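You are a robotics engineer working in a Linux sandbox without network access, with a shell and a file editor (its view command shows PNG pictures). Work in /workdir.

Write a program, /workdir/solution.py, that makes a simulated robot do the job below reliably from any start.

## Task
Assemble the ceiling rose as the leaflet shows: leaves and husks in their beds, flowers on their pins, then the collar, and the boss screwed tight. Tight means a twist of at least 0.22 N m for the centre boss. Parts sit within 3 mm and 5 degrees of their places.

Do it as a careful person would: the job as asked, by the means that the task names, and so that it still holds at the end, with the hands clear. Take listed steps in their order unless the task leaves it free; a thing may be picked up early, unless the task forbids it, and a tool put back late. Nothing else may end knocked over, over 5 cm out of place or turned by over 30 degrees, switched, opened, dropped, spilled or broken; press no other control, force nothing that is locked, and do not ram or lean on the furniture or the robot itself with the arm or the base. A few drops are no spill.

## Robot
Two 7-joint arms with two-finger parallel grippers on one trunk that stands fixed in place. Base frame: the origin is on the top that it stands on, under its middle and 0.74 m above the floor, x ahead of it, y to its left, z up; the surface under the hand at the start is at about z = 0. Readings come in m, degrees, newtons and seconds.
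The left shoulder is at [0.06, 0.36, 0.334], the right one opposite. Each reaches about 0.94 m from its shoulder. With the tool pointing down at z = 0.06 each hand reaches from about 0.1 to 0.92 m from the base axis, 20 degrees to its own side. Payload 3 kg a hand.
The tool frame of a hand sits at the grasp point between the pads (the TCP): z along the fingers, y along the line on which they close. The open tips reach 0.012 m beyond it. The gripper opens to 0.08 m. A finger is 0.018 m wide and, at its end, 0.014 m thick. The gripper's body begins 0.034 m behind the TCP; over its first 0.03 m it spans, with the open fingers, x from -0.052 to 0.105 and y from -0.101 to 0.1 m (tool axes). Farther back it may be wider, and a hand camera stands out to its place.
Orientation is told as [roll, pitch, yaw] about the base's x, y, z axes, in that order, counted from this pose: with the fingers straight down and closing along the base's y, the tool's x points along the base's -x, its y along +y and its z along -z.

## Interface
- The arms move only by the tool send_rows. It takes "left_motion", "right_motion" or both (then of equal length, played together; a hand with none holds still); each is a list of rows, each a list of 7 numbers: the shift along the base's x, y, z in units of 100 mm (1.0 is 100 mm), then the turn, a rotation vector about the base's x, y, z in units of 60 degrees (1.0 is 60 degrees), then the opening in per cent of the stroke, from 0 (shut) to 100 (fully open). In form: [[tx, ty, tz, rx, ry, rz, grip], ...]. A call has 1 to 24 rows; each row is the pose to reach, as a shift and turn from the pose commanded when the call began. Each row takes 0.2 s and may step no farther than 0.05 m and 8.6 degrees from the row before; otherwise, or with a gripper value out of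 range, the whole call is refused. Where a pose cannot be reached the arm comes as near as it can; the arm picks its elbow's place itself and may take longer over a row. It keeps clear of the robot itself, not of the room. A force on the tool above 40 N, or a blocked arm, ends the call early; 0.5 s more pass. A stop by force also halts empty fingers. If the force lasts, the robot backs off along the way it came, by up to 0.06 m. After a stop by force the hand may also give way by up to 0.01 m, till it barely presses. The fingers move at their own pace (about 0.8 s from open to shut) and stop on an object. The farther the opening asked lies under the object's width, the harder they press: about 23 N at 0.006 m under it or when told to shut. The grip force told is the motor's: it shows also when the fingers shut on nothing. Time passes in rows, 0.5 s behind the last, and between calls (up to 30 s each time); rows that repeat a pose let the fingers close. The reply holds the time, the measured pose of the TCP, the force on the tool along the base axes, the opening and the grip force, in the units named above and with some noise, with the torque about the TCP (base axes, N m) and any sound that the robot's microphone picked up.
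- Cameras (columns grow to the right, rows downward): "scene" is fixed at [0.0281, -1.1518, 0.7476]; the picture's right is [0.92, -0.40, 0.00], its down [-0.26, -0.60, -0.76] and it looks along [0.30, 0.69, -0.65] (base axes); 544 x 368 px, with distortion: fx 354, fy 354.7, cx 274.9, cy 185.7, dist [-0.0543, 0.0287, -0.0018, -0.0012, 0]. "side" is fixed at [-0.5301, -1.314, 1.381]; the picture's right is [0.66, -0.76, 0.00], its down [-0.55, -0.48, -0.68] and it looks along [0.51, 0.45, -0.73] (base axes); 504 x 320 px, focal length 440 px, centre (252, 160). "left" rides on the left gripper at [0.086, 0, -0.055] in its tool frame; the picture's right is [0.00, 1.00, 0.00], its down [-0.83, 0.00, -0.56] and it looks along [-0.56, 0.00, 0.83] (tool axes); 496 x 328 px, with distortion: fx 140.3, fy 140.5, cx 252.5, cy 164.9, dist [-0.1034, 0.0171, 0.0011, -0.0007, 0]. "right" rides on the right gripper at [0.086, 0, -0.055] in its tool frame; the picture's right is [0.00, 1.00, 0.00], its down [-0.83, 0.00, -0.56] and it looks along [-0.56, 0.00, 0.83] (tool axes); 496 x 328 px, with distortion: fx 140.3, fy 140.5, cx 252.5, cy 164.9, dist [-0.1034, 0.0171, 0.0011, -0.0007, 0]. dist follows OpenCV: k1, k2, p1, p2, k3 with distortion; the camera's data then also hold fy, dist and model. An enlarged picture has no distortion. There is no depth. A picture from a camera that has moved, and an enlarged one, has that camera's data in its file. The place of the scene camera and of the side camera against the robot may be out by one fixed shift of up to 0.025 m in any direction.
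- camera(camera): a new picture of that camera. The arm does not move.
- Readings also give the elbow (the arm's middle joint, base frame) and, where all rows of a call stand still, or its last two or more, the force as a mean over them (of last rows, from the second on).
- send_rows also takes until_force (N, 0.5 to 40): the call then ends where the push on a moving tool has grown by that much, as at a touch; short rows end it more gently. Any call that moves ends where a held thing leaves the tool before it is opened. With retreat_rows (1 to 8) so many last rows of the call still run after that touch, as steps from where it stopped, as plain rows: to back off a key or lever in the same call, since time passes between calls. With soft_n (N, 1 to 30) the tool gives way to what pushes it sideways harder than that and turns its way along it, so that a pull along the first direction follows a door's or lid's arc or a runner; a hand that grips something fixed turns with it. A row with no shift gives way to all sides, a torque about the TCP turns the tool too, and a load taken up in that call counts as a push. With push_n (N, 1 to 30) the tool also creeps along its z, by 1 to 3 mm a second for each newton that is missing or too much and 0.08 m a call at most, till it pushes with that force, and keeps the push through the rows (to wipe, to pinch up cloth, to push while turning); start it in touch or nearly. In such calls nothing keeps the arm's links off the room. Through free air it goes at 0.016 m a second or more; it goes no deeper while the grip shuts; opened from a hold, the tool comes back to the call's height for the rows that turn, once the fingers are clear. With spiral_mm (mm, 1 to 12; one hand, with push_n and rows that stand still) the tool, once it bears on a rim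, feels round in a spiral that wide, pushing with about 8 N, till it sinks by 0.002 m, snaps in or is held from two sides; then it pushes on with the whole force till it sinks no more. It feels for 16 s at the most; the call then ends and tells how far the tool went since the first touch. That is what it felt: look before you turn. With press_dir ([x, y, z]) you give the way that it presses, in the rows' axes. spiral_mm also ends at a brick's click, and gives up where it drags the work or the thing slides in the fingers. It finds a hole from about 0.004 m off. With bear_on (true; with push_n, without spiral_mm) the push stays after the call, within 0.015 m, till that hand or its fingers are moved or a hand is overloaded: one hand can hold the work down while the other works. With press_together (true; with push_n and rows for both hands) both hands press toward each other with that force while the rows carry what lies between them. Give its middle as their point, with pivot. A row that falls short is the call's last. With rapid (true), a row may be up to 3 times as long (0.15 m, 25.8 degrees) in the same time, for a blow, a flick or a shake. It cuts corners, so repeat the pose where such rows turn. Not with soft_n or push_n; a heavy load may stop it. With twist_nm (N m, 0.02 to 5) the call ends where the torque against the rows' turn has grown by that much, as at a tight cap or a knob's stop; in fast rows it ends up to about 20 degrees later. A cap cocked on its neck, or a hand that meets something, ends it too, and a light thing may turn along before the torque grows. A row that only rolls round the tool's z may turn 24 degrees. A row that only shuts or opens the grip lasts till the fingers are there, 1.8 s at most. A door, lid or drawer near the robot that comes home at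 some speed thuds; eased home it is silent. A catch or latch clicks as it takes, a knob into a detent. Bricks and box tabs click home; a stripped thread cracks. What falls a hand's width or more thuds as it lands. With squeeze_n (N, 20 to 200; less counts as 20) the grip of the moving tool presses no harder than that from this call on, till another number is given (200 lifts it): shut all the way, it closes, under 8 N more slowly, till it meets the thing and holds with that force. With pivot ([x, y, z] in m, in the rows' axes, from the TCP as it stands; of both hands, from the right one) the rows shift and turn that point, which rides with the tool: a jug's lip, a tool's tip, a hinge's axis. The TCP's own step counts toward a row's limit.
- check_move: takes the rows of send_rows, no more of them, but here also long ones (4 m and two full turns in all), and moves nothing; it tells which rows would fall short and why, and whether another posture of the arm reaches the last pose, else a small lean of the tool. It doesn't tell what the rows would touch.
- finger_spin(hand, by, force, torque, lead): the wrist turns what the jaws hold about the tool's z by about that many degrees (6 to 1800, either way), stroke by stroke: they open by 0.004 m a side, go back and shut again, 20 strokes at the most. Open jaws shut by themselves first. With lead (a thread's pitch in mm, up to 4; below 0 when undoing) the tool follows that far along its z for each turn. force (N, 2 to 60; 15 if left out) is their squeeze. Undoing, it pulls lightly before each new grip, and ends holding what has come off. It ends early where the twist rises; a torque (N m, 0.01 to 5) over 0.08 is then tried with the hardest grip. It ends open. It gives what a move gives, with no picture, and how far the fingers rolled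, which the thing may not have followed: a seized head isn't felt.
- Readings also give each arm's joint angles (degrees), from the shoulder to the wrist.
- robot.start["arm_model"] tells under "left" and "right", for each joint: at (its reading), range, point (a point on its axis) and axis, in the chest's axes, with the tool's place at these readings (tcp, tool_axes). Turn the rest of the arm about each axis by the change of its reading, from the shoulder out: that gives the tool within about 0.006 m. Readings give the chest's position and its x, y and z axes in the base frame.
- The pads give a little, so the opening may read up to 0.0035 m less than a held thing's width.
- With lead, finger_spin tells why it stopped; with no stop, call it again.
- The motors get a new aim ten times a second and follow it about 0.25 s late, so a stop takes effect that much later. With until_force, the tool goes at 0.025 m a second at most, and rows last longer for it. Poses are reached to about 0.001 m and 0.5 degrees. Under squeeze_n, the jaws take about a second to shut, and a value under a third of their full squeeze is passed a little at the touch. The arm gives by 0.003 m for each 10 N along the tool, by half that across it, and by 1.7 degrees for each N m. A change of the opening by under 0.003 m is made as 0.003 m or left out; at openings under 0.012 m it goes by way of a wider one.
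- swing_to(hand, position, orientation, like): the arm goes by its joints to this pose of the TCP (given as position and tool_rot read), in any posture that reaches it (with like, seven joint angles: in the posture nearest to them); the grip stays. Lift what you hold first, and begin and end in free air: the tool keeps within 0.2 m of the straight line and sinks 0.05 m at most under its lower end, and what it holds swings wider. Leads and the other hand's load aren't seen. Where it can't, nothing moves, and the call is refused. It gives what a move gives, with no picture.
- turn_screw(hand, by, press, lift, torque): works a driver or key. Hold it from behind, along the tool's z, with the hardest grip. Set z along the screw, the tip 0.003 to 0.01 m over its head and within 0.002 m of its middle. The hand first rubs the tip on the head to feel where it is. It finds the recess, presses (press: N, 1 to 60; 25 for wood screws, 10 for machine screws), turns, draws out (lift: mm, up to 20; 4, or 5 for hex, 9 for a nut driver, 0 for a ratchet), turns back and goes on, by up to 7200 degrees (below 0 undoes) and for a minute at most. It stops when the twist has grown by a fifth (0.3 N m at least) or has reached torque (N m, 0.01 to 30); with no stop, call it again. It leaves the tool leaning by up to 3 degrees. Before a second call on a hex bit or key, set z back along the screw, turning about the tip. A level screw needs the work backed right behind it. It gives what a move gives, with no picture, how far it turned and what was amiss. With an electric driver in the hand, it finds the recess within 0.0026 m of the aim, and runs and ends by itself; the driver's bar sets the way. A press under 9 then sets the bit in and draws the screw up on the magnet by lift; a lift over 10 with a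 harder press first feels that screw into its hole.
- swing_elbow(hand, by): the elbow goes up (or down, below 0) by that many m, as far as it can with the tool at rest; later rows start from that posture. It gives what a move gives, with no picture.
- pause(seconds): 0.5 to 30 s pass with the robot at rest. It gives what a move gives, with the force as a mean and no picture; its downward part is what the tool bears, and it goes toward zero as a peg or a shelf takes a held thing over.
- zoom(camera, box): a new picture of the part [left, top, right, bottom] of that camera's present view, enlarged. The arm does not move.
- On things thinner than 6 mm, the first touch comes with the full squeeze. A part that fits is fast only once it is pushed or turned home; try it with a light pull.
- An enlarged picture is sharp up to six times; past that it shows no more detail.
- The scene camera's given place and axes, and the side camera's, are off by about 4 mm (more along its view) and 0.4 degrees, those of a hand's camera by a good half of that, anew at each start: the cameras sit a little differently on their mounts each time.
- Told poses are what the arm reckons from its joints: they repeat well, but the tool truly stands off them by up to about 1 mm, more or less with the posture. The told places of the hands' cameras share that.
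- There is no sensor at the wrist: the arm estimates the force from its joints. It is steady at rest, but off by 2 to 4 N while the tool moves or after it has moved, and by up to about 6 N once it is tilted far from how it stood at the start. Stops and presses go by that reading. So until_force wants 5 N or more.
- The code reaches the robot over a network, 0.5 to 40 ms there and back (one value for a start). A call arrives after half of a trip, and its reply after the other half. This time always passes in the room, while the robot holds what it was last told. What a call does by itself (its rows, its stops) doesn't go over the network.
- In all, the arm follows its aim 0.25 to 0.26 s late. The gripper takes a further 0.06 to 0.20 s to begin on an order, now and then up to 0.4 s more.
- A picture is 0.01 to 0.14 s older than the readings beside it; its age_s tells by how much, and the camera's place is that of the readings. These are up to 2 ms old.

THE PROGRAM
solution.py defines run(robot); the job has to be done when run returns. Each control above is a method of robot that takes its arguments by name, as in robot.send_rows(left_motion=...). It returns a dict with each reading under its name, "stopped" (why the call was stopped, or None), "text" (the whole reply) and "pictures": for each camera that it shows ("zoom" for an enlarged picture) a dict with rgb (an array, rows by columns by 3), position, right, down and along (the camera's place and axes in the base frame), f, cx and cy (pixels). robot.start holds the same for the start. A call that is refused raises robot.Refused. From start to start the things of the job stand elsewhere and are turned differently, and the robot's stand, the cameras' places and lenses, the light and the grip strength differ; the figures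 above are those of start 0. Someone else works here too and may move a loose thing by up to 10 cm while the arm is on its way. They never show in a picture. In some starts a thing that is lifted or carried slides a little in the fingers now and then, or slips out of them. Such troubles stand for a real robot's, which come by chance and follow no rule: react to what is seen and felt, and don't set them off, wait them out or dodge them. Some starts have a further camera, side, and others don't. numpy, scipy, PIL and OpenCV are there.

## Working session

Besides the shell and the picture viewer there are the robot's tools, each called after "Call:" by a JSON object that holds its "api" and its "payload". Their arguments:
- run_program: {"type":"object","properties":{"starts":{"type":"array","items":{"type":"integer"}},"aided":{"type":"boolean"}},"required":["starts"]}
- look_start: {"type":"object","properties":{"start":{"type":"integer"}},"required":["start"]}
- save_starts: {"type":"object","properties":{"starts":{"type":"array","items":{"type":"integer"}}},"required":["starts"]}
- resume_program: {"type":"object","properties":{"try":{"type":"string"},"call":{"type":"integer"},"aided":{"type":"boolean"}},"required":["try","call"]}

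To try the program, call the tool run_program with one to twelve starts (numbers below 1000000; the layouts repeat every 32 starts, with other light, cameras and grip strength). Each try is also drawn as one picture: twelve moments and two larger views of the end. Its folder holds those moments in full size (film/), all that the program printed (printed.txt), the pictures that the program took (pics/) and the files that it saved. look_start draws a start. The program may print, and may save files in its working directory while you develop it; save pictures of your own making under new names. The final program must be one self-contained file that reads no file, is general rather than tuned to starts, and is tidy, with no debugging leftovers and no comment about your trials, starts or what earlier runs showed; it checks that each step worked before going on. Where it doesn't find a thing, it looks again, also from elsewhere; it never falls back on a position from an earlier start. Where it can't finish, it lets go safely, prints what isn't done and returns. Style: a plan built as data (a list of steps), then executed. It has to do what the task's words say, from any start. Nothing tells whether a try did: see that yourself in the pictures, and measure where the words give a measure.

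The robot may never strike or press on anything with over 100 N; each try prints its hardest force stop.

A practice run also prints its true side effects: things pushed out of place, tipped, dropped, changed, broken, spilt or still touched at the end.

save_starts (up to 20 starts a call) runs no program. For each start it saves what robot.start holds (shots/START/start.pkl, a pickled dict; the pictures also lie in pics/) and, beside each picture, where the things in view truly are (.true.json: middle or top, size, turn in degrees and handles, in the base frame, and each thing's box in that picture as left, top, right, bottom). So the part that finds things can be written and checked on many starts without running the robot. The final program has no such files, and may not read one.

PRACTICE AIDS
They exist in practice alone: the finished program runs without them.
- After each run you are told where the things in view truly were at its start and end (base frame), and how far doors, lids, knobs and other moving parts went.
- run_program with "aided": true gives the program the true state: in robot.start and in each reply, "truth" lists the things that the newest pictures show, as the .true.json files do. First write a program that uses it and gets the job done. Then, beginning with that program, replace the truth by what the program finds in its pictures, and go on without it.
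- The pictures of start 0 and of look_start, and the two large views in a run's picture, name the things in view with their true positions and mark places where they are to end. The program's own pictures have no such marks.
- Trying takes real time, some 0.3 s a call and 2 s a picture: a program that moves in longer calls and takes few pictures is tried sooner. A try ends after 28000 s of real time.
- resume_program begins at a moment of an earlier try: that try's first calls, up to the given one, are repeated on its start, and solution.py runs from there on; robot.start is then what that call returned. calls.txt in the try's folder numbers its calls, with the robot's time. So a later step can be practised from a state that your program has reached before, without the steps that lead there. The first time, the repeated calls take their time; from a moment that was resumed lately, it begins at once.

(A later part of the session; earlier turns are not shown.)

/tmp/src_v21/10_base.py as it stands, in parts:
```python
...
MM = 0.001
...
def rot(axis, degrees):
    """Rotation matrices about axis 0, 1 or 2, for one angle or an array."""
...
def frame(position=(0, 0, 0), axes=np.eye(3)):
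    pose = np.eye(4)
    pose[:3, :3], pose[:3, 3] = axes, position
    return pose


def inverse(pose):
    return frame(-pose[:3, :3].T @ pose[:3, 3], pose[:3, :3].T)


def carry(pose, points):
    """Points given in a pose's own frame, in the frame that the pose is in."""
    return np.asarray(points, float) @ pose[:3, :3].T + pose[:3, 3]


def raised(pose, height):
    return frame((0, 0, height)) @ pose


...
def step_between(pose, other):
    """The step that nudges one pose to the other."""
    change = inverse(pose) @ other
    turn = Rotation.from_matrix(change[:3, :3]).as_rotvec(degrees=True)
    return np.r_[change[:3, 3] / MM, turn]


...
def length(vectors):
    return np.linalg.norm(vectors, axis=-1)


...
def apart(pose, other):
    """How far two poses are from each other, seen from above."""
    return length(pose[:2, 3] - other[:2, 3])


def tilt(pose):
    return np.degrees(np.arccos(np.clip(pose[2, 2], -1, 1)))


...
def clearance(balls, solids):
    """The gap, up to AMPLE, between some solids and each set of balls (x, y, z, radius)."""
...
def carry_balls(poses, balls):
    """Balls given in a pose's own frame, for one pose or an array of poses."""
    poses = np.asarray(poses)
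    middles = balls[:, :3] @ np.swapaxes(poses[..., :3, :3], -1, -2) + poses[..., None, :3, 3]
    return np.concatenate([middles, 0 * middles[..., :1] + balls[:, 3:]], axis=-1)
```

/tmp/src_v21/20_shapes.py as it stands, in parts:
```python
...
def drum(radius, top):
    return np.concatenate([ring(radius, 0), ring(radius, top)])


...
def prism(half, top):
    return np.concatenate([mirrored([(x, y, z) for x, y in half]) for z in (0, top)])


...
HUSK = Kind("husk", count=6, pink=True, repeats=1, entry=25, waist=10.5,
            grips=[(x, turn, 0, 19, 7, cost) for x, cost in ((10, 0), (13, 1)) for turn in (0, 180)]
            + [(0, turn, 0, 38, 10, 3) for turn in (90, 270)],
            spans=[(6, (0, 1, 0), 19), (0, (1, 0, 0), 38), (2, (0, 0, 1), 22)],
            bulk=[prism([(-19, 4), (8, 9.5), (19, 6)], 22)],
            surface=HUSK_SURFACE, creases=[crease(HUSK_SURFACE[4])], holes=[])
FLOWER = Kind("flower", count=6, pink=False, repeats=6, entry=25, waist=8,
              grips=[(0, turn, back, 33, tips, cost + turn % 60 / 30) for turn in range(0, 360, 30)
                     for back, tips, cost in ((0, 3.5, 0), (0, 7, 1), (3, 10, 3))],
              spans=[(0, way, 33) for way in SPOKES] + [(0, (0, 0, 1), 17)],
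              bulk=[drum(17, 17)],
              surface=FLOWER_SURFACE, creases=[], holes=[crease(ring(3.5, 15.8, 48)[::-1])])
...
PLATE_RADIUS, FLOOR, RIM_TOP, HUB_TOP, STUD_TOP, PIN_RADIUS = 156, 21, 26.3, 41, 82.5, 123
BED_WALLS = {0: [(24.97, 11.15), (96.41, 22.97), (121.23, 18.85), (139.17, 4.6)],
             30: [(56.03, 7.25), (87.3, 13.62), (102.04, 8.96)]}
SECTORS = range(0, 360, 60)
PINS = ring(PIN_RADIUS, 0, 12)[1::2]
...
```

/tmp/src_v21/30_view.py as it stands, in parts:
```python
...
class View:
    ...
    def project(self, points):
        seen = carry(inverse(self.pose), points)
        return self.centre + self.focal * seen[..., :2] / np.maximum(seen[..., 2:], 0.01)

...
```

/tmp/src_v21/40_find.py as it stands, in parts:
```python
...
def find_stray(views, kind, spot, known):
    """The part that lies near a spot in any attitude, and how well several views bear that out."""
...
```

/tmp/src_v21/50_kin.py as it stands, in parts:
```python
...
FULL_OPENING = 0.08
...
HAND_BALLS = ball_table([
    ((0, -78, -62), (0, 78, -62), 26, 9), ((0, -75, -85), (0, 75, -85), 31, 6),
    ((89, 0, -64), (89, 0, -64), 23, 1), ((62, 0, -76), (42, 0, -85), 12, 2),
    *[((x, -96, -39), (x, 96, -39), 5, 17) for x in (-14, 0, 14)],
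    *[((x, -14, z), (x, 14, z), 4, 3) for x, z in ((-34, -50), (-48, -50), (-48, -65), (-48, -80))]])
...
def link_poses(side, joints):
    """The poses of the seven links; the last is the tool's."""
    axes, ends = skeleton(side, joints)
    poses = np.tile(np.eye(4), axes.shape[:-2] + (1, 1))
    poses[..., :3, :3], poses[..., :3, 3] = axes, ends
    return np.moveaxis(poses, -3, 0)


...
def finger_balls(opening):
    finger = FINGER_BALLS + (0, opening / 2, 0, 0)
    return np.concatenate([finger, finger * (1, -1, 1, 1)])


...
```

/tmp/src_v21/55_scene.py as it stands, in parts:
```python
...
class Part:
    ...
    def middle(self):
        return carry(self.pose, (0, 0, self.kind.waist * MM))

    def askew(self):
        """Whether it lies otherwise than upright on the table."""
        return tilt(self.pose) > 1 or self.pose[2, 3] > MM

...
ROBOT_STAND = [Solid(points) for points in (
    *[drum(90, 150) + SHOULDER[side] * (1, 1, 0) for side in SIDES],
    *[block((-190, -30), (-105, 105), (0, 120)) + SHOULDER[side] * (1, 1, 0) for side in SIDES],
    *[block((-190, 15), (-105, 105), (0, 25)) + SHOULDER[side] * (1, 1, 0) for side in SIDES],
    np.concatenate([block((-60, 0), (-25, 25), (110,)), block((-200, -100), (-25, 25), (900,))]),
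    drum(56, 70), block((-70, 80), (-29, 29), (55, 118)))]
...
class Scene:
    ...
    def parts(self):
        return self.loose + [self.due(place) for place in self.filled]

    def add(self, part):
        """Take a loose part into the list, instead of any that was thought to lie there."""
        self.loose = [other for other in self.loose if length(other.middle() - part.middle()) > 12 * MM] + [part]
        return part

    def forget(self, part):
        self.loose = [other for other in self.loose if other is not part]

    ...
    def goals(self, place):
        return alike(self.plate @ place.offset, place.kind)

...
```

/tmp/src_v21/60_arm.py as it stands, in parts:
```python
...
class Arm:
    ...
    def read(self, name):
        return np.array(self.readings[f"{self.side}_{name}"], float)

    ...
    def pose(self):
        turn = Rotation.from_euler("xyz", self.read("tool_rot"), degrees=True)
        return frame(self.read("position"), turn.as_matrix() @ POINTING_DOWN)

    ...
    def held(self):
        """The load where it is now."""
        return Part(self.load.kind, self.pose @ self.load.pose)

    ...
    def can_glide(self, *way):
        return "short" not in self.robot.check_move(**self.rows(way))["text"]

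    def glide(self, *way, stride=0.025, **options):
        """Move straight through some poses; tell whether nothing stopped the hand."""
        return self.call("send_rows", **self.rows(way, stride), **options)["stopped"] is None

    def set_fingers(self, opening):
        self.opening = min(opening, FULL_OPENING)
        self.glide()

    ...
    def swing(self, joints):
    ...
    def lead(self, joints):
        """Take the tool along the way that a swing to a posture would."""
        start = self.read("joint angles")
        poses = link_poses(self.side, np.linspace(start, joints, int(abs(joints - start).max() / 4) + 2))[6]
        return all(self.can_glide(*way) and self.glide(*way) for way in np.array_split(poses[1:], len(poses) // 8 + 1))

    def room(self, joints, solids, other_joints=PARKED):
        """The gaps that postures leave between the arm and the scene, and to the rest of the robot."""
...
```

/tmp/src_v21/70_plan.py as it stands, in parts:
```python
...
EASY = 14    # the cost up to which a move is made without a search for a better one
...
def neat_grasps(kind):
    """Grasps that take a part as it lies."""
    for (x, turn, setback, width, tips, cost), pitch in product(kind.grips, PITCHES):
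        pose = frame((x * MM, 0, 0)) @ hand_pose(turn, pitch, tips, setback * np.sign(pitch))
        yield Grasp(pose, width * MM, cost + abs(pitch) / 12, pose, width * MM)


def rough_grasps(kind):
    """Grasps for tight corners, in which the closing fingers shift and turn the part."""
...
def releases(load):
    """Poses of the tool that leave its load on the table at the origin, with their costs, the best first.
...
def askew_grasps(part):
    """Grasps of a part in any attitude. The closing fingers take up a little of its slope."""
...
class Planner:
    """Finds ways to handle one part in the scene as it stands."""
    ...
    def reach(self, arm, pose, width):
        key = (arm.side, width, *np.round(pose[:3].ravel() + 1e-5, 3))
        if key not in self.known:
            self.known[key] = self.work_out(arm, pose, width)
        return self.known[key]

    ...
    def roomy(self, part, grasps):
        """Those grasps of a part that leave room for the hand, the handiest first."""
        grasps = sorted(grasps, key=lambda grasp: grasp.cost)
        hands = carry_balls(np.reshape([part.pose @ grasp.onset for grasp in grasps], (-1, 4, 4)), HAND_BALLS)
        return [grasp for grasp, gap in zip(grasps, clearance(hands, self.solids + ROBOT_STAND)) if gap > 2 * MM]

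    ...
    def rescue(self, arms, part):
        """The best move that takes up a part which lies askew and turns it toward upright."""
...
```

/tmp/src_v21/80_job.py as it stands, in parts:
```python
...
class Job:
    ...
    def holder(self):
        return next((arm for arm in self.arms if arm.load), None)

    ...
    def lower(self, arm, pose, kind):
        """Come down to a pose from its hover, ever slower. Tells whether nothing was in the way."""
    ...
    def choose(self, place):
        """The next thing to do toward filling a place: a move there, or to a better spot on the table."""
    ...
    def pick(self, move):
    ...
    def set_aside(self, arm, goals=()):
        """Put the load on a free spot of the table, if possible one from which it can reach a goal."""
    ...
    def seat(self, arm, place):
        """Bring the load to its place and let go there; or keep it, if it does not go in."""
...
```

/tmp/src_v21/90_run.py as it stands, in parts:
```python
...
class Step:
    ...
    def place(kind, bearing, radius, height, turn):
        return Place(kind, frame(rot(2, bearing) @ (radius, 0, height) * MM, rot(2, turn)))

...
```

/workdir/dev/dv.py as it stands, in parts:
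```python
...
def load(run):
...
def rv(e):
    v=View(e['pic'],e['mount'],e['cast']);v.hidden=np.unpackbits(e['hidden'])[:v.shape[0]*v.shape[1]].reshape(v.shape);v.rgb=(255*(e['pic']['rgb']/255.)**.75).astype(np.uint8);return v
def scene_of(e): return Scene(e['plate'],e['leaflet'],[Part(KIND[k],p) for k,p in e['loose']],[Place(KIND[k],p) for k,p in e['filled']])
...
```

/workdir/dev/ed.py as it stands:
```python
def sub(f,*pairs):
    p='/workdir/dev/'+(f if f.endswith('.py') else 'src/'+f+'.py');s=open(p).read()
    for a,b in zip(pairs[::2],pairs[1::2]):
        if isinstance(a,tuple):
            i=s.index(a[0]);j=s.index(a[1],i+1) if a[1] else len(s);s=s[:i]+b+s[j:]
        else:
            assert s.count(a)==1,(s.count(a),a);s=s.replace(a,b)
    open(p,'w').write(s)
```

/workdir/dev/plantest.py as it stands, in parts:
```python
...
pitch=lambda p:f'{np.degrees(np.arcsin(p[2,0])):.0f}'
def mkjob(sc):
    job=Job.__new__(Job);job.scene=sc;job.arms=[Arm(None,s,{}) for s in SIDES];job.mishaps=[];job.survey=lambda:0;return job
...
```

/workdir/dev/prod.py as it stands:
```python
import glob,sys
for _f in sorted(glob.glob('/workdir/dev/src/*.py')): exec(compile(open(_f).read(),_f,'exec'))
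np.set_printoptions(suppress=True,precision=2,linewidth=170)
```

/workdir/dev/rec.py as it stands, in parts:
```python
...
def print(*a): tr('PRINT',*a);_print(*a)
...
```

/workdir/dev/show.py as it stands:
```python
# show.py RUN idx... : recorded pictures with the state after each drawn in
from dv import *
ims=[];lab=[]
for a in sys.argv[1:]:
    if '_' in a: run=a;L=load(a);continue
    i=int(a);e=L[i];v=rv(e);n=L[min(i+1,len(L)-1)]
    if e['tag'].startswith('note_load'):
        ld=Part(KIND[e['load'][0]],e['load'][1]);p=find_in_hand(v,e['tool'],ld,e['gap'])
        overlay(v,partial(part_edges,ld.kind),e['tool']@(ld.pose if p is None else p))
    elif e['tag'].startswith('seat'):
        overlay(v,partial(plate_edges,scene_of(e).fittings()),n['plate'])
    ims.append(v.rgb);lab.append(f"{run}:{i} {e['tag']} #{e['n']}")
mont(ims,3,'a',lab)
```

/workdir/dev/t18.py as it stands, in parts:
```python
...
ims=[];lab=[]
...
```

View /workdir/view/a.png

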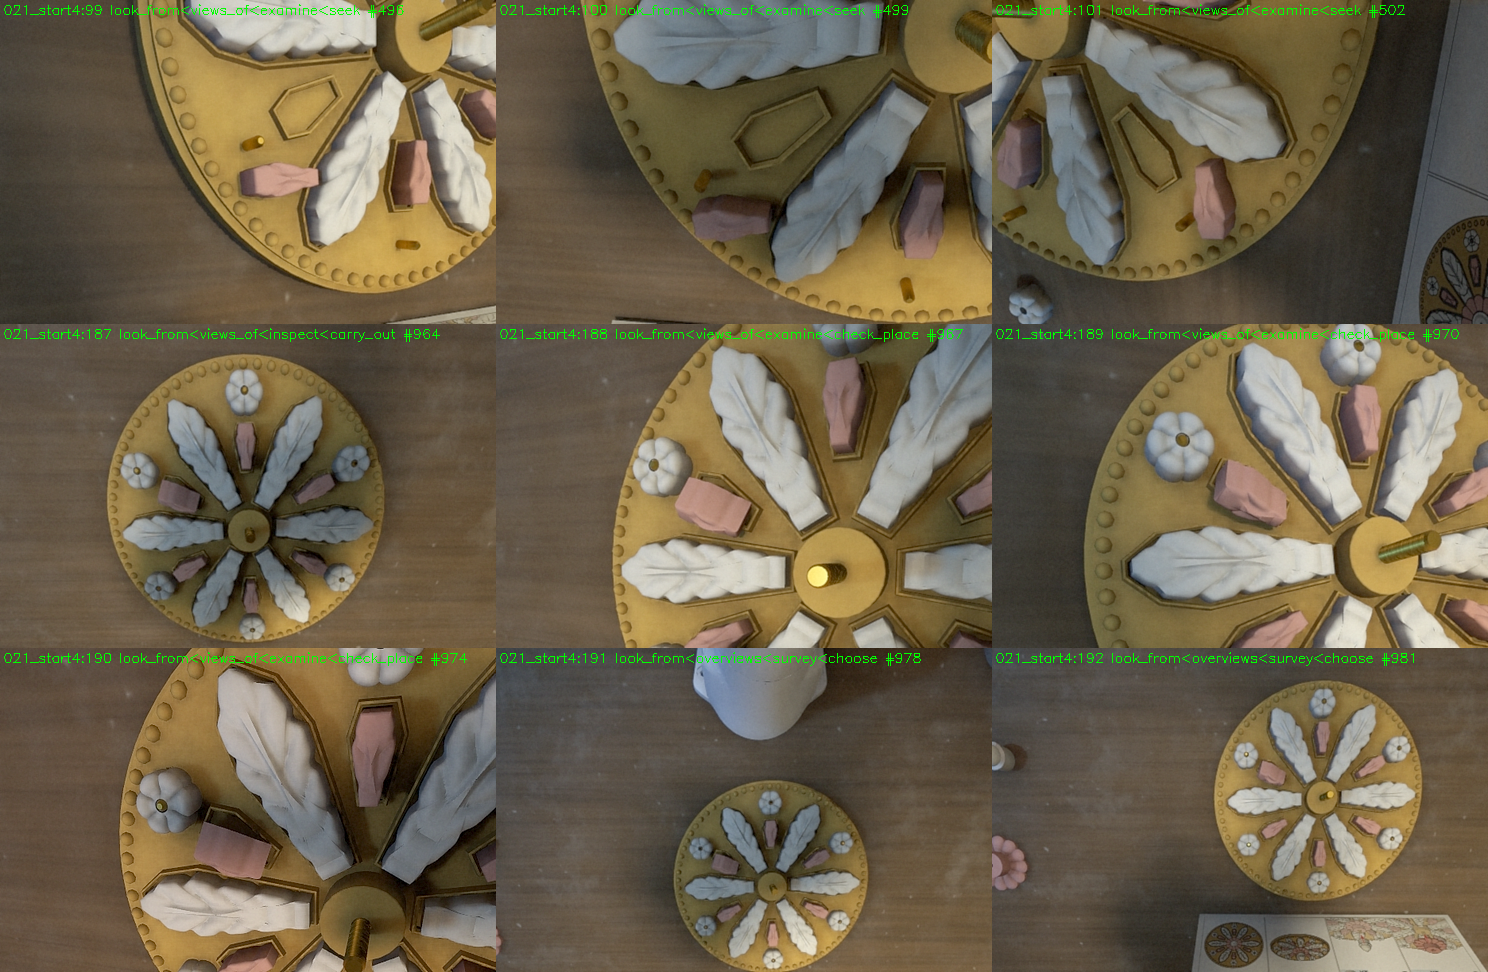

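```bash
cd /workdir/runs && sed -n '151,165p;226,271p;373,420p' 021_start4/trace.txt | grep -v -E " plate p| part p" | cut -c1-160
```

```text
716s #451 == husk right [ 493.2 -693.4] -> [ 307.5 -408.7   21.5] pitch 30   cost 11.0
730s #459  lower True [-0.1 -0.1  0.2] F [-0.6 -0.6  3.3]
732s #460  shut 17.7 29.9
738s #465  load p94 True [-0.   0.  -0.  -0.1  0.4  0.2] gap 17.7
742s #469 send_rows stopped in row 11 (right hand): the force on the tool changed by as much as was asked; the comm []
745s #469  lower False [-0.4  0.1  0.5] F [-1.4 -1.1  1.9]
745s #470  load p95 True [ 0.3 -0.1 -0.3 -0.2  0.1  0.1] gap 17.7
751s #474  SEATED husk p96 [-0.2 -0.5 -0.   0.   0.   0. ] 
751s #474 == husk right [ 171.6 -754.5] -> [ 386.6 -406.6   21.5] pitch 10   cost 7.1
765s #482  lower True [-0.5 -0.5  0.7] F [-1.4 -1.4  1.5]
766s #483  shut 17.7 29.7
1283s #727  lower True [ 0.1  0.1 -0.3] F [-0.1 -1.2  1.4]
1284s #728  shut 30.099999999999998 30.7
1291s #733  load p141 True [ 1.8  0.7  0.6  2.8  0.5 -7.7] gap 30.099999999999998
1299s #737  lower True [0.3 0.3 0.6] F [-2.  -0.2  3.9]
1299s #738  load p142 True [ 0.1 -0.1 -0.2  0.   0.  -0.1] gap 30.099999999999998
1304s #742  SEATED flower p143 [ 0.3  0.5  0.   0.  -0.  -0.4] 
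1304s #742 == flower right [ 273.  -603.7] -> [ 280.  -234.2   21.5] pitch 30   cost 7.4
1317s #750  lower True [-0.1  0.4  0.4] F [-0.5 -0.7  2.3]
1318s #751  shut 30.099999999999998 30.0
1325s #756  load p146 True [-1.6  0.1  1.3  3.6 -0.3 -6.3] gap 29.8
1329s #760 send_rows stopped in row 6 (right hand): the force on the tool changed by as much as was asked; the comma []
1331s #760  lower False [ 0.1 -0.8 17.2] F [-1.7  0.1 -1.1]
1331s #761 send_rows stopped in row 1 (right hand): it sank and bears again, or is held from two sides; the commande ['the right tool went since the first touch
1339s #762  load p147 True [-0.5 -0.   0.2 -0.1 -0.2 -0. ] gap 29.8
1344s #766  SEATED flower p148 [-0.5 -0.6 -0.   0.  -0.   0.4] 
1344s #766 == flower right [ 137.9 -642.9] -> [ 221.6 -342.4   21.5] pitch 42   cost 11.5
1360s #774  lower True [-0.1 -0.2  0.3] F [-0.8 -1.2  1.1]
1362s #775  shut 29.8 29.3
1368s #780  load p151 True [-1.1  0.4 -1.1  4.9  0.8 -5.3] gap 29.8
1376s #784  lower True [0.6 0.2 0.9] F [0.2 0.8 4.1]
1376s #785  load p152 True [ 0.2 -0.   0.1  0.3 -0.2 -0.1] gap 29.8
1381s #789  SEATED flower p153 [ 0.6  0.5 -0.  -0.  -0.  -0.4] 
1381s #789 == flower right [ 437.6 -603.3] -> [ 286.2 -448.    21.5] pitch 30   cost 7.5
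1394s #797  lower True [-0.  -0.   0.2] F [1.1 0.2 1.7]
1395s #798  shut 32.199999999999996 29.9
1401s #803  load p156 True [ 0.1  0.2  0.1  0.3  0.  -0.5] gap 32.199999999999996
1405s #807 send_rows stopped in row 12 (right hand): the force on the tool changed by as much as was asked; the comm []
1408s #807  lower False [0.4 0.2 0.6] F [-0.8 -0.8  1.2]
1408s #808  load p157 True [ 0.1  0.1 -0.3 -0.1  0.1  0.2] gap 32.199999999999996
1414s #812  SEATED flower p158 [ 0.2  0.7 -0.   0.  -0.  -0.3] 
1414s #812 == flower right [ 404.3 -703. ] -> [ 409.6 -444.1   21.5] pitch 10   cost 6.3
1425s #820  lower True [0.2 0.2 0.4] F [ 1.  -0.5  1.3]
1426s #821  shut 32.199999999999996 30.4
1433s #826 DROP flower [ 398.8 -469.4  127.7] 9
2012s #1181 == husk left [403.3 -95.7] -> [ 308.6 -409.4   21.5] pitch 20   cost 11.7
2038s #1190  lower True [0.4 0.2 0. ] F [0.1 1.7 0.3]
2040s #1191  shut 17.7 30.0
2052s #1197 DROP husk [ 305.6 -381.4  122.6] 9
2055s #1199 PRINT check leaves, husks and flowers: a husk has slipped out of the fingers
2055s #1199 PRINT FAILED check leaves, husks and flowers
2059s #1200 cpu 373
```

```bash
cd /workdir/dev; export OMP_NUM_THREADS=1; cat > crop.py <<'E'
# crop.py RUN X Y Z RADIUS FROM TO [MAX]: crops round a spot from all pictures that show it
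from dv import *
run=sys.argv[1];L=load(run);P=np.array(list(map(float,sys.argv[2:5])))*MM;r=float(sys.argv[5]);ims=[];lab=[]
for i in range(int(sys.argv[6]),min(int(sys.argv[7])+1,len(L))):
    v=rv(L[i]);u=v.project(P)
    if carry(inverse(v.pose),P)[2]>0 and 5<u[0]<490 and 5<u[1]<319:
        k=L[i]['pic']['f']*r*MM/carry(inverse(v.pose),P)[2];s=90/k
        ims.append(cv2.warpAffine(v.rgb,np.array([[s,0,90-s*u[0]],[0,s,90-s*u[1]]]),(180,180),flags=cv2.INTER_CUBIC));cv2.putText(ims[-1],f"{i} {L[i]['tag'][:12]}",(2,12),0,.45,(0,255,0),1)
n=int(sys.argv[8]) if len(sys.argv)>8 else 24
if len(ims)>n: ims=[ims[int(j)] for j in np.linspace(0,len(ims)-1,n)]
ims+=[0*ims[0]]*(-len(ims)%6)
cv2.imwrite('/workdir/view/a.png',np.vstack([np.hstack(ims[i:i+6]) for i in range(0,len(ims),6)])[...,::-1])
E
python crop.py 021_start4 308 -409 30 55 88 187 24
```

```text
(no output)
```

View /workdir/view/a.png

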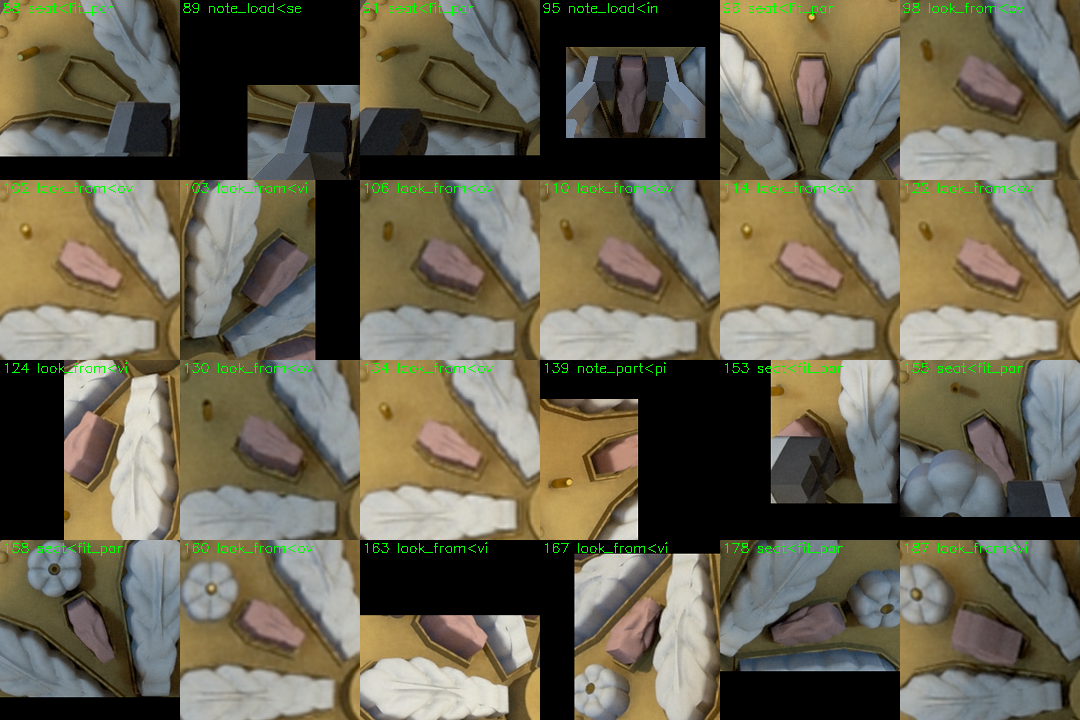

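```bash
cd /workdir/dev; export OMP_NUM_THREADS=1; python show.py 021_start4 173 176 178 181 183 186; ls ../runs/021_start4 ../runs/021_start4/film
```

```text
../runs/021_start4:
calls.txt
film
film.png
log.pkl
pics
printed.txt
solution.py
trace.txt

../runs/021_start4/film:
00_0s.png
01_51s.png
02_106s.png
03_191s.png
04_297s.png
05_465s.png
06_679s.png
07_852s.png
08_1056s.png
09_1380s.png
10_1711s.png
11_2059s.png
```

View /workdir/view/a.png

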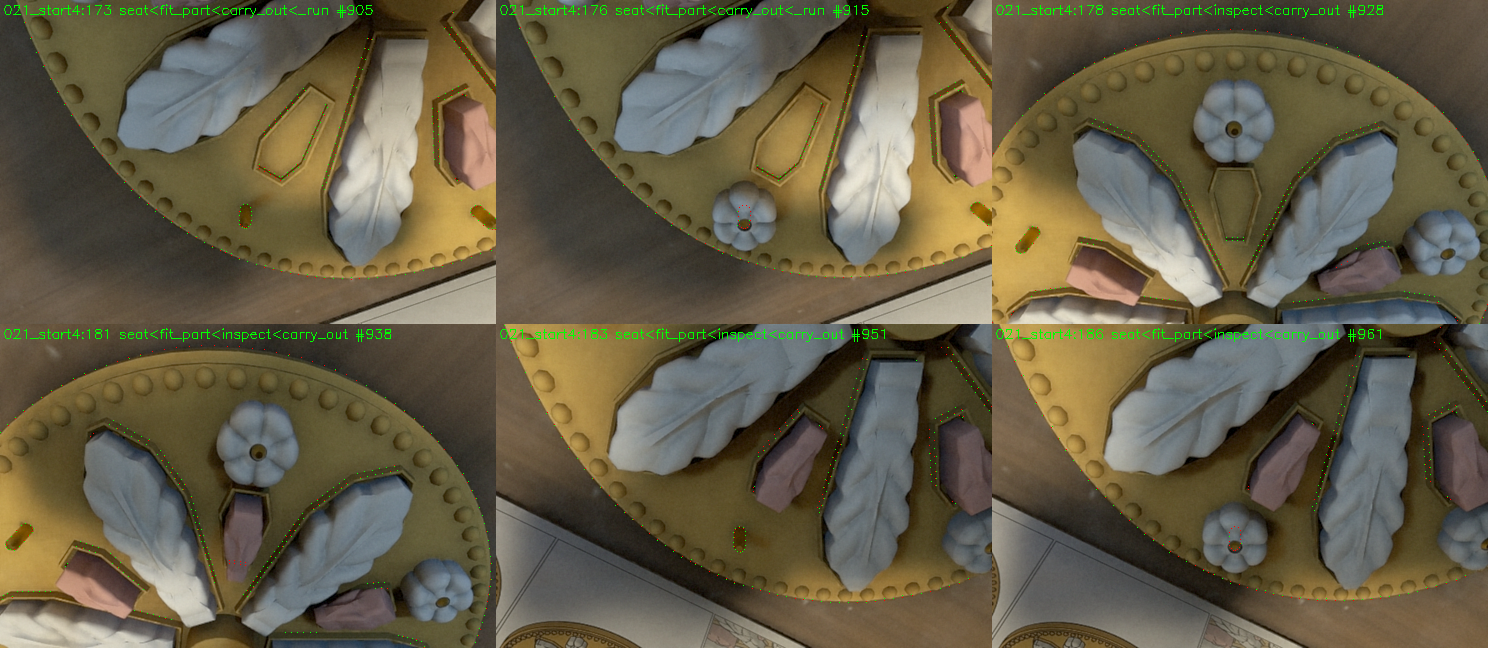

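```bash
cd /workdir/runs && grep -n -E "DROP|STRAY|ASKEW|PRINT|aside|survey" 021_start5/trace.txt | cut -c1-170 | tail -32 | head -22; echo; grep -n -E "DROP|STRAY|ASKEW|PRINT|survey" 021_start10/trace.txt | grep -v "leaf" | cut -c1-170 | head -24
```

```text
240:1234s #883  STRAY p205 3 flower [  5.1 249.   20. ] -> [ 39.1 275.3  18. ] tilt 79 merit -0.42
243:1267s #913 survey [0, 0, 0, 1, 1]
244:1267s #913 PRINT check leaves, husks and flowers: no flower was to be had
246:1286s #929  STRAY p217 3 flower [248.1  86.4  20. ] -> [234.5  87.1  28.7] tilt 75 merit -0.06
247:1299s #938  STRAY p220 3 flower [195.4  14.2  20. ] -> [236.7  25.9  29.7] tilt 46 merit 0.03
248:1326s #953  STRAY p224 3 flower [545.4 -93.4  20. ] -> [545.7 -85.4  17.1] tilt 88 merit 0.3
251:1374s #1002 survey [0, 0, 0, 1, 1]
252:1374s #1002 PRINT check leaves, husks and flowers: no flower was to be had
254:1399s #1022  STRAY p243 3 flower [545.5 -94.3  20. ] -> [515.1 -60.5  97.1] tilt 78 merit -0.32
257:1449s #1071 survey [0, 0, 0, 1, 1]
258:1449s #1071 PRINT check leaves, husks and flowers: no flower was to be had
260:1465s #1086  STRAY p261 3 flower [272.1 -17.7  20. ] -> [299.4  19.6  24.1] tilt 77 merit -0.08
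261:1486s #1099  STRAY p265 3 flower [544.9 -95.9  20. ] -> [544.8 -85.3  16.8] tilt 90 merit 0.36
263:1523s #1130  STRAY p274 3 flower [  9.  213.5  20. ] -> [ -0.9 246.   73.9] tilt 65 merit -0.68
266:1559s #1160 survey [0, 0, 0, 1, 1]
267:1559s #1160 PRINT check leaves, husks and flowers: no flower was to be had
269:1579s #1179  STRAY p287 3 flower [544.6 -95.3  20. ] -> [545.2 -85.2  16.8] tilt 91 merit 0.9
271:1611s #1206 survey [0, 0, 0, 1, 1]
272:1611s #1206 PRINT check leaves, husks and flowers: no flower was to be had
273:1611s #1206 PRINT FAILED check leaves, husks and flowers
275:1634s #1226  STRAY p300 3 flower [544.4 -92.5  20. ] -> [545.5 -84.7  16.8] tilt 90 merit 0.36
281:1686s #1258 PRINT fit the collar: a collar has slipped out of the fingers

5:114s #77 survey [6, 6, 6, 1, 1]
368:2277s #1054 DROP husk [ 260.3 -772.3  104.5] 30
370:2280s #1056 PRINT fit husk 5: a husk has slipped out of the fingers
371:2294s #1068  STRAY p145 3 husk [ 304.8 -825.7   20. ] -> [ 307.3 -825.8    7.6] tilt 91 merit 0.81
372:2294s #1068 == husk right [ 296.8 -825.8] -> [ 403.3 -170.2    2.8] pitch 42 ASKEW 91 w38 ROUGH cost 13.5
393:2395s #1124 DROP husk [ 638.7 -757.1  111.2] 30
395:2399s #1126 PRINT fit husk 6: a husk has slipped out of the fingers
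396:2413s #1138  STRAY p156 3 husk [ 701.7 -773.5   20. ] -> [ 707.  -772.2    7.7] tilt 91 merit 0.85
398:2448s #1165 survey [2, 0, 6, 1, 1]
399:2448s #1165 PRINT fit husk 6: no husk was to be had
404:2517s #1225 survey [2, 0, 6, 1, 1]
405:2517s #1225 PRINT fit husk 6: no husk was to be had
407:2545s #1245  STRAY p185 3 husk [ 701.3 -773.7   20. ] -> [ 707.  -772.3    7.9] tilt 92 merit 0.76
409:2583s #1272 survey [2, 0, 6, 1, 1]
410:2583s #1272 PRINT fit husk 6: no husk was to be had
412:2615s #1290  STRAY p198 3 husk [ 703.8 -774.5   20. ] -> [ 707.  -772.5   11.2] tilt 65 merit 0.62
414:2651s #1317 survey [2, 0, 6, 1, 1]
415:2651s #1317 PRINT fit husk 6: no husk was to be had
416:2651s #1317 PRINT FAILED fit husk 6
```

```bash
cd /workdir/dev; export OMP_NUM_THREADS=1; python show.py 021_start5 285 286 287 021_start10 154 155 156
```

```text
(no output)
```

View /workdir/view/a.png

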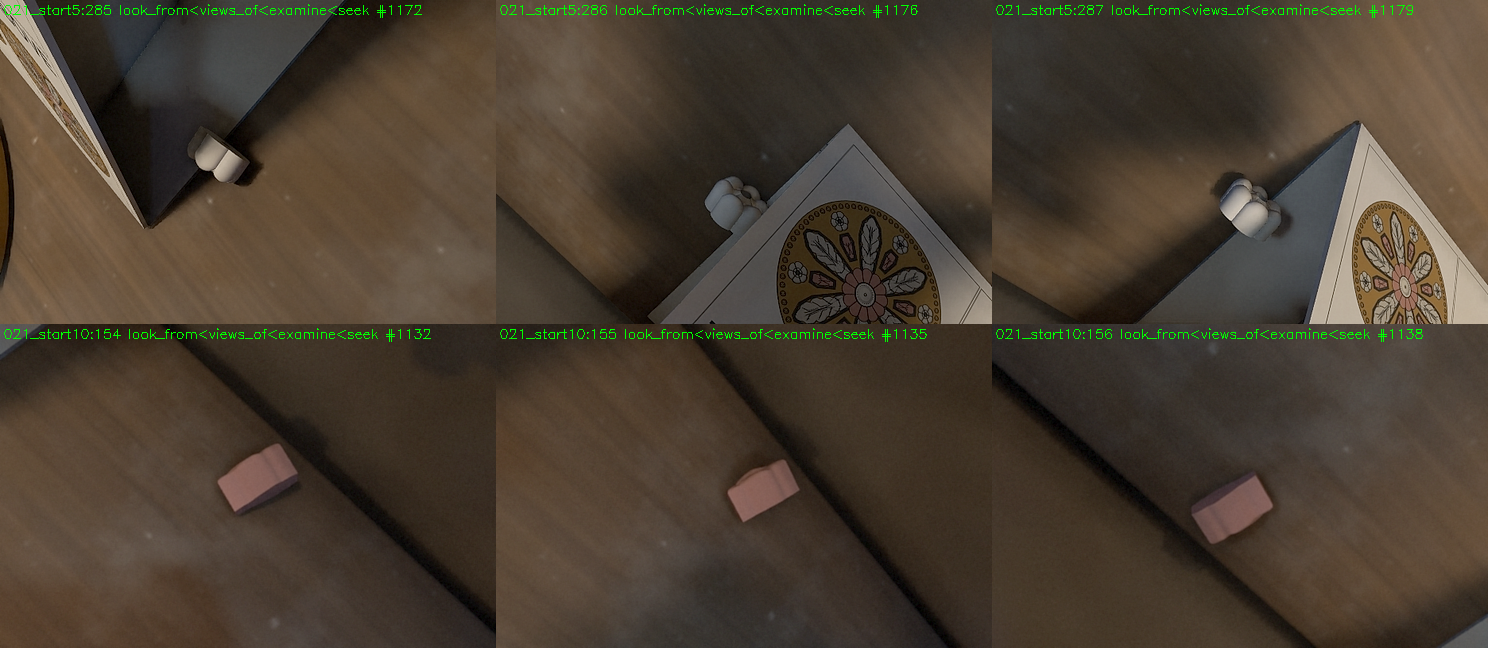

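```bash
cd /workdir/dev; export OMP_NUM_THREADS=1; cat prod.py; python - <<'E'
from ed import sub
sub('60_arm',('    def lead(self, joints):','    def room('),'''    def lead(self, joints):
        """Go to a posture in short stages, where one long swing is refused."""
        start = self.read("joint angles")
        path = np.linspace(start, joints, int(abs(joints - start).max() / 4) + 2)[1:]
        for stage in np.array_split(path, len(path) // 6 + 1):
            way = link_poses(self.side, stage)[6]
            if not (self.swing(stage[-1]) or self.can_glide(*way) and self.glide(*way)):
                return False
        return True

''')
sub('20_shapes','''PLATE_TRIM = [drum(3, 39) + pin for pin in PINS] + [
    prism(wall, RIM_TOP) @ rot(2, turn + sector).T for turn, wall in BED_WALLS.items() for sector in SECTORS]
''','''BEADS = [(135, 36), (149, 40)]
PLATE_TRIM = [drum(3, 39) + pin for pin in PINS] + [
    prism(outline, RIM_TOP) @ rot(2, turn + sector).T
    for turn, wall in BED_WALLS.items() for outline in (wall, BEADS) for sector in SECTORS]
''','spans=[(6, (0, 1, 0), 19), (0, (1, 0, 0), 38), (2, (0, 0, 1), 22)],','spans=[(6, (0, 1, 0), 19), (0, (1, 0, 0), 38)] + [(x, (0, 0, 1), 22) for x in (2, -9, 12)],')
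sub('70_plan',('def rough_grasps(kind):','def releases('),'''def rough_grasps(part, grasps):
    """Variants of some grasps for tight corners, in which the closing fingers shift and turn the part."""
    turns = range(-45, 46, 15) if part.kind.repeats == 1 or part.askew() else (-10, 0, 10)
    corners = part.kind.corners + (0, 0, part.kind.waist * MM)
    for grasp, shift, turn in product(grasps, range(-24, 25, 6), turns):
        axes = Rotation.from_rotvec(turn * part.pose[2, :3], degrees=True).as_matrix() @ grasp.onset[:3, :3]
        onset = frame(grasp.onset[:3, 3] + shift * MM * axes[:, 1], axes)
        seen = carry(inverse(onset), corners)
        span = 2 * abs(seen[length(seen[:, ::2]) < 0.04, 1]).max()
        if span < FULL_OPENING - 6 * MM:
            yield replace(grasp, cost=grasp.cost + abs(shift) / 6 + abs(turn) / 10, onset=onset, span=span)


''',
'''        gaps = np.minimum(clearance(fingers, self.solids), clearance(fingers, ROBOT_STAND) + 4 * MM).min(axis=1)
''','''        gaps = np.minimum(clearance(fingers, self.solids), clearance(fingers, ROBOT_STAND) + 4 * MM)
        gaps = np.minimum.accumulate(gaps.min(axis=1))
''','np.array([20, 12, 6])','np.array([6, 12, 20])',
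('    def roomy(self','    def best_reach'),'''    def roomy(self, part, grasps):
        """Those grasps of a part that leave room for the hand, the handiest first."""
        grasps = iter(sorted(grasps, key=lambda grasp: grasp.cost))
        while batch := list(islice(grasps, 500)):
            hands = [carry_balls(part.pose @ grasp.onset, hand_balls(grasp.span + 6 * MM)) for grasp in batch]
            gaps = np.minimum(clearance(np.array(hands), self.solids), clearance(np.array(hands), ROBOT_STAND) + 4 * MM)
            yield from (grasp for grasp, gap in zip(batch, gaps) if gap > 0)

    def reachable(self, arms, part, grasps):
        """Those grasps of a part that an arm can come down to, the handiest first."""
        return (grasp for grasp in self.roomy(part, grasps)
                if any(self.reach(arm, part.pose @ grasp.onset, grasp.span) for arm in arms))

''',
('        grasps = [replace(grasp, cost=grasp.cost + releases(','            pick = self.reach(arm, part.pose @ grasp.onset, grasp.span)\n            put = pick'),
'''        grasps = [replace(grasp, cost=grasp.cost + releases(Part(self.kind, inverse(grasp.pose)))[0][0])
                  for grasp in askew_grasps(part)]
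        grasps = chain(self.reachable(arms, part, grasps), self.reachable(arms, part, rough_grasps(part, grasps)))
        found = []
        for grasp, arm in product(islice(grasps, 6), arms):
''',
'kind, hand = load.kind, np.concatenate([HAND_BALLS, finger_balls(0.06)])','kind, hand = load.kind, hand_balls(0.06)',
'''    return [grasp for grasp in grasps
            if clearance(carry_balls(grasp.pose, np.r_[HAND_BALLS, finger_balls(grasp.width + 8 * MM)]), own) > 0]''',
'''    return [grasp for grasp in grasps if clearance(carry_balls(grasp.pose, hand_balls(grasp.width + 8 * MM)), own) > 0]''',
'''        hand = carry_balls(pose, np.concatenate([HAND_BALLS, finger_balls(FULL_OPENING)]))
        if clearance(hand, solids''','''        if clearance(carry_balls(pose, hand_balls(FULL_OPENING)), solids''')
sub('50_kin','''def joint_room(joints):''','''def hand_balls(opening):
    return np.concatenate([HAND_BALLS, finger_balls(opening)])


def joint_room(joints):''')
sub('60_arm','''        hand = np.concatenate([HAND_BALLS, finger_balls(self.read("finger_gap"))])
''','','clearance(carry_balls(tools, hand), solids','clearance(carry_balls(tools, hand_balls(self.read("finger_gap"))), solids')
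sub('80_job','''        for grasps, (part, planner) in product((neat_grasps, rough_grasps), planners):
            relay = planner.relay(self.arms, part, goals, grasps(place.kind))
''','''        for rough, (part, planner) in product((False, True), planners):
            grasps = neat_grasps(part.kind)
            relay = planner.relay(self.arms, part, goals, rough_grasps(part, grasps) if rough else grasps)
''',
'''        free = self.lower(arm, pose, kind)
        self.scene.forget(part)
        if free:
            arm.set_fingers(0)
            if abs(arm.read("finger_gap") - grasp.width) < 6 * MM:
''','''        down = self.lower(arm, pose, kind) or arm.pose[2, 3] < pose[2, 3] + 4 * MM and arm.glide(raised(arm.pose, MM))
        self.scene.forget(part)
        if down:
            arm.set_fingers(0)
            if -6 * MM < arm.read("finger_gap") - grasp.width < 2.5 * MM:
''',
'''    def seat(self, arm, place):
        """Bring the load to its place and let go there; or keep it, if it does not go in."""''',
'''    def seat(self, arm, place, most_cost):
        """Bring the load to its place and let go there; or keep it, if it does not go in as it is held."""''',
'reach.cost > 2 * EASY:','reach.cost > most_cost:',
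('            goals, direct = self.scene.goals(place), True','            if arm.load:\n                self.set_aside(arm, goals if'),
'''            goals, direct, cost = self.scene.goals(place), True, EASY
            if not self.holder():
                move = self.choose(place)
                self.pick(move)
                direct, cost = apart(move.goal, goals[0]) < MM, max(move.cost, EASY)
            arm = self.holder()
            wanted = arm.load.kind is place.kind
            if wanted and direct:
                self.seat(arm, place, cost + EASY)
''')
E
python --version
cat > t29.py <<'E'
from plantest import *
for run,i in (('021_start5',288),('021_start10',157),('021_start4',191),('021_start4',102),('021_start4',164)):
    L=load(run);sc=scene_of(L[i])
    if not any(p.askew() for p in sc.loose):
        V=[rv(e) for e in L[i-3:i]];k=HUSK if i==102 else FLOWER;sc.add(find_stray(V,k,L[i-1]['points'].mean(0),sc.parts())[0])
    job=mkjob(sc)
    for p in filter(Part.askew,sc.loose):
        t=time.time();m=Planner(sc,p,[]).rescue(job.arms,p)
        print(run,p.kind.name,(p.middle()/MM).round(),round(tilt(p.pose)),m and (m.arm.side,pitch(m.pick.way[-1]),m.grasp.width,step_between(m.grasp.pose,m.grasp.onset).round(),round(m.cost),m.pick.opening),f'{time.time()-t:.0f}s',flush=True)
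E
python t29.py
```

```text
import glob,sys
for _f in sorted(glob.glob('/workdir/dev/src/*.py')): exec(compile(open(_f).read(),_f,'exec'))
np.set_printoptions(suppress=True,precision=2,linewidth=170)
Python 3.13.15
021_start5 flower [580. -65.  17.] 92 None 14s
021_start10 flower [ 709. -773.   16.] 103 ('right', '50', 0.033, array([  3.,  -2.,   3., -25., -15.,  37.]), 24, np.float64(0.04447316108379154)) 11s
021_start4 flower [ 311. -412.   37.] 97 ('left', '-20', 0.033, array([ 0., -1.,  0.,  3.,  0., 15.]), 22, np.float64(0.047327908202476676)) 10s
021_start4 husk [ 429. -429.   33.] 1 ('right', '20', 0.019, array([-0.,  0.,  0.,  0., -0.,  0.]), 9, np.float64(0.025045727492917835)) 4s
021_start4 flower [ 396. -456.   31.] 0 ('right', '10', 0.033, array([-0.,  0.,  0.,  0.,  0.,  0.]), 6, np.float64(0.05301266623520634)) 12s
```

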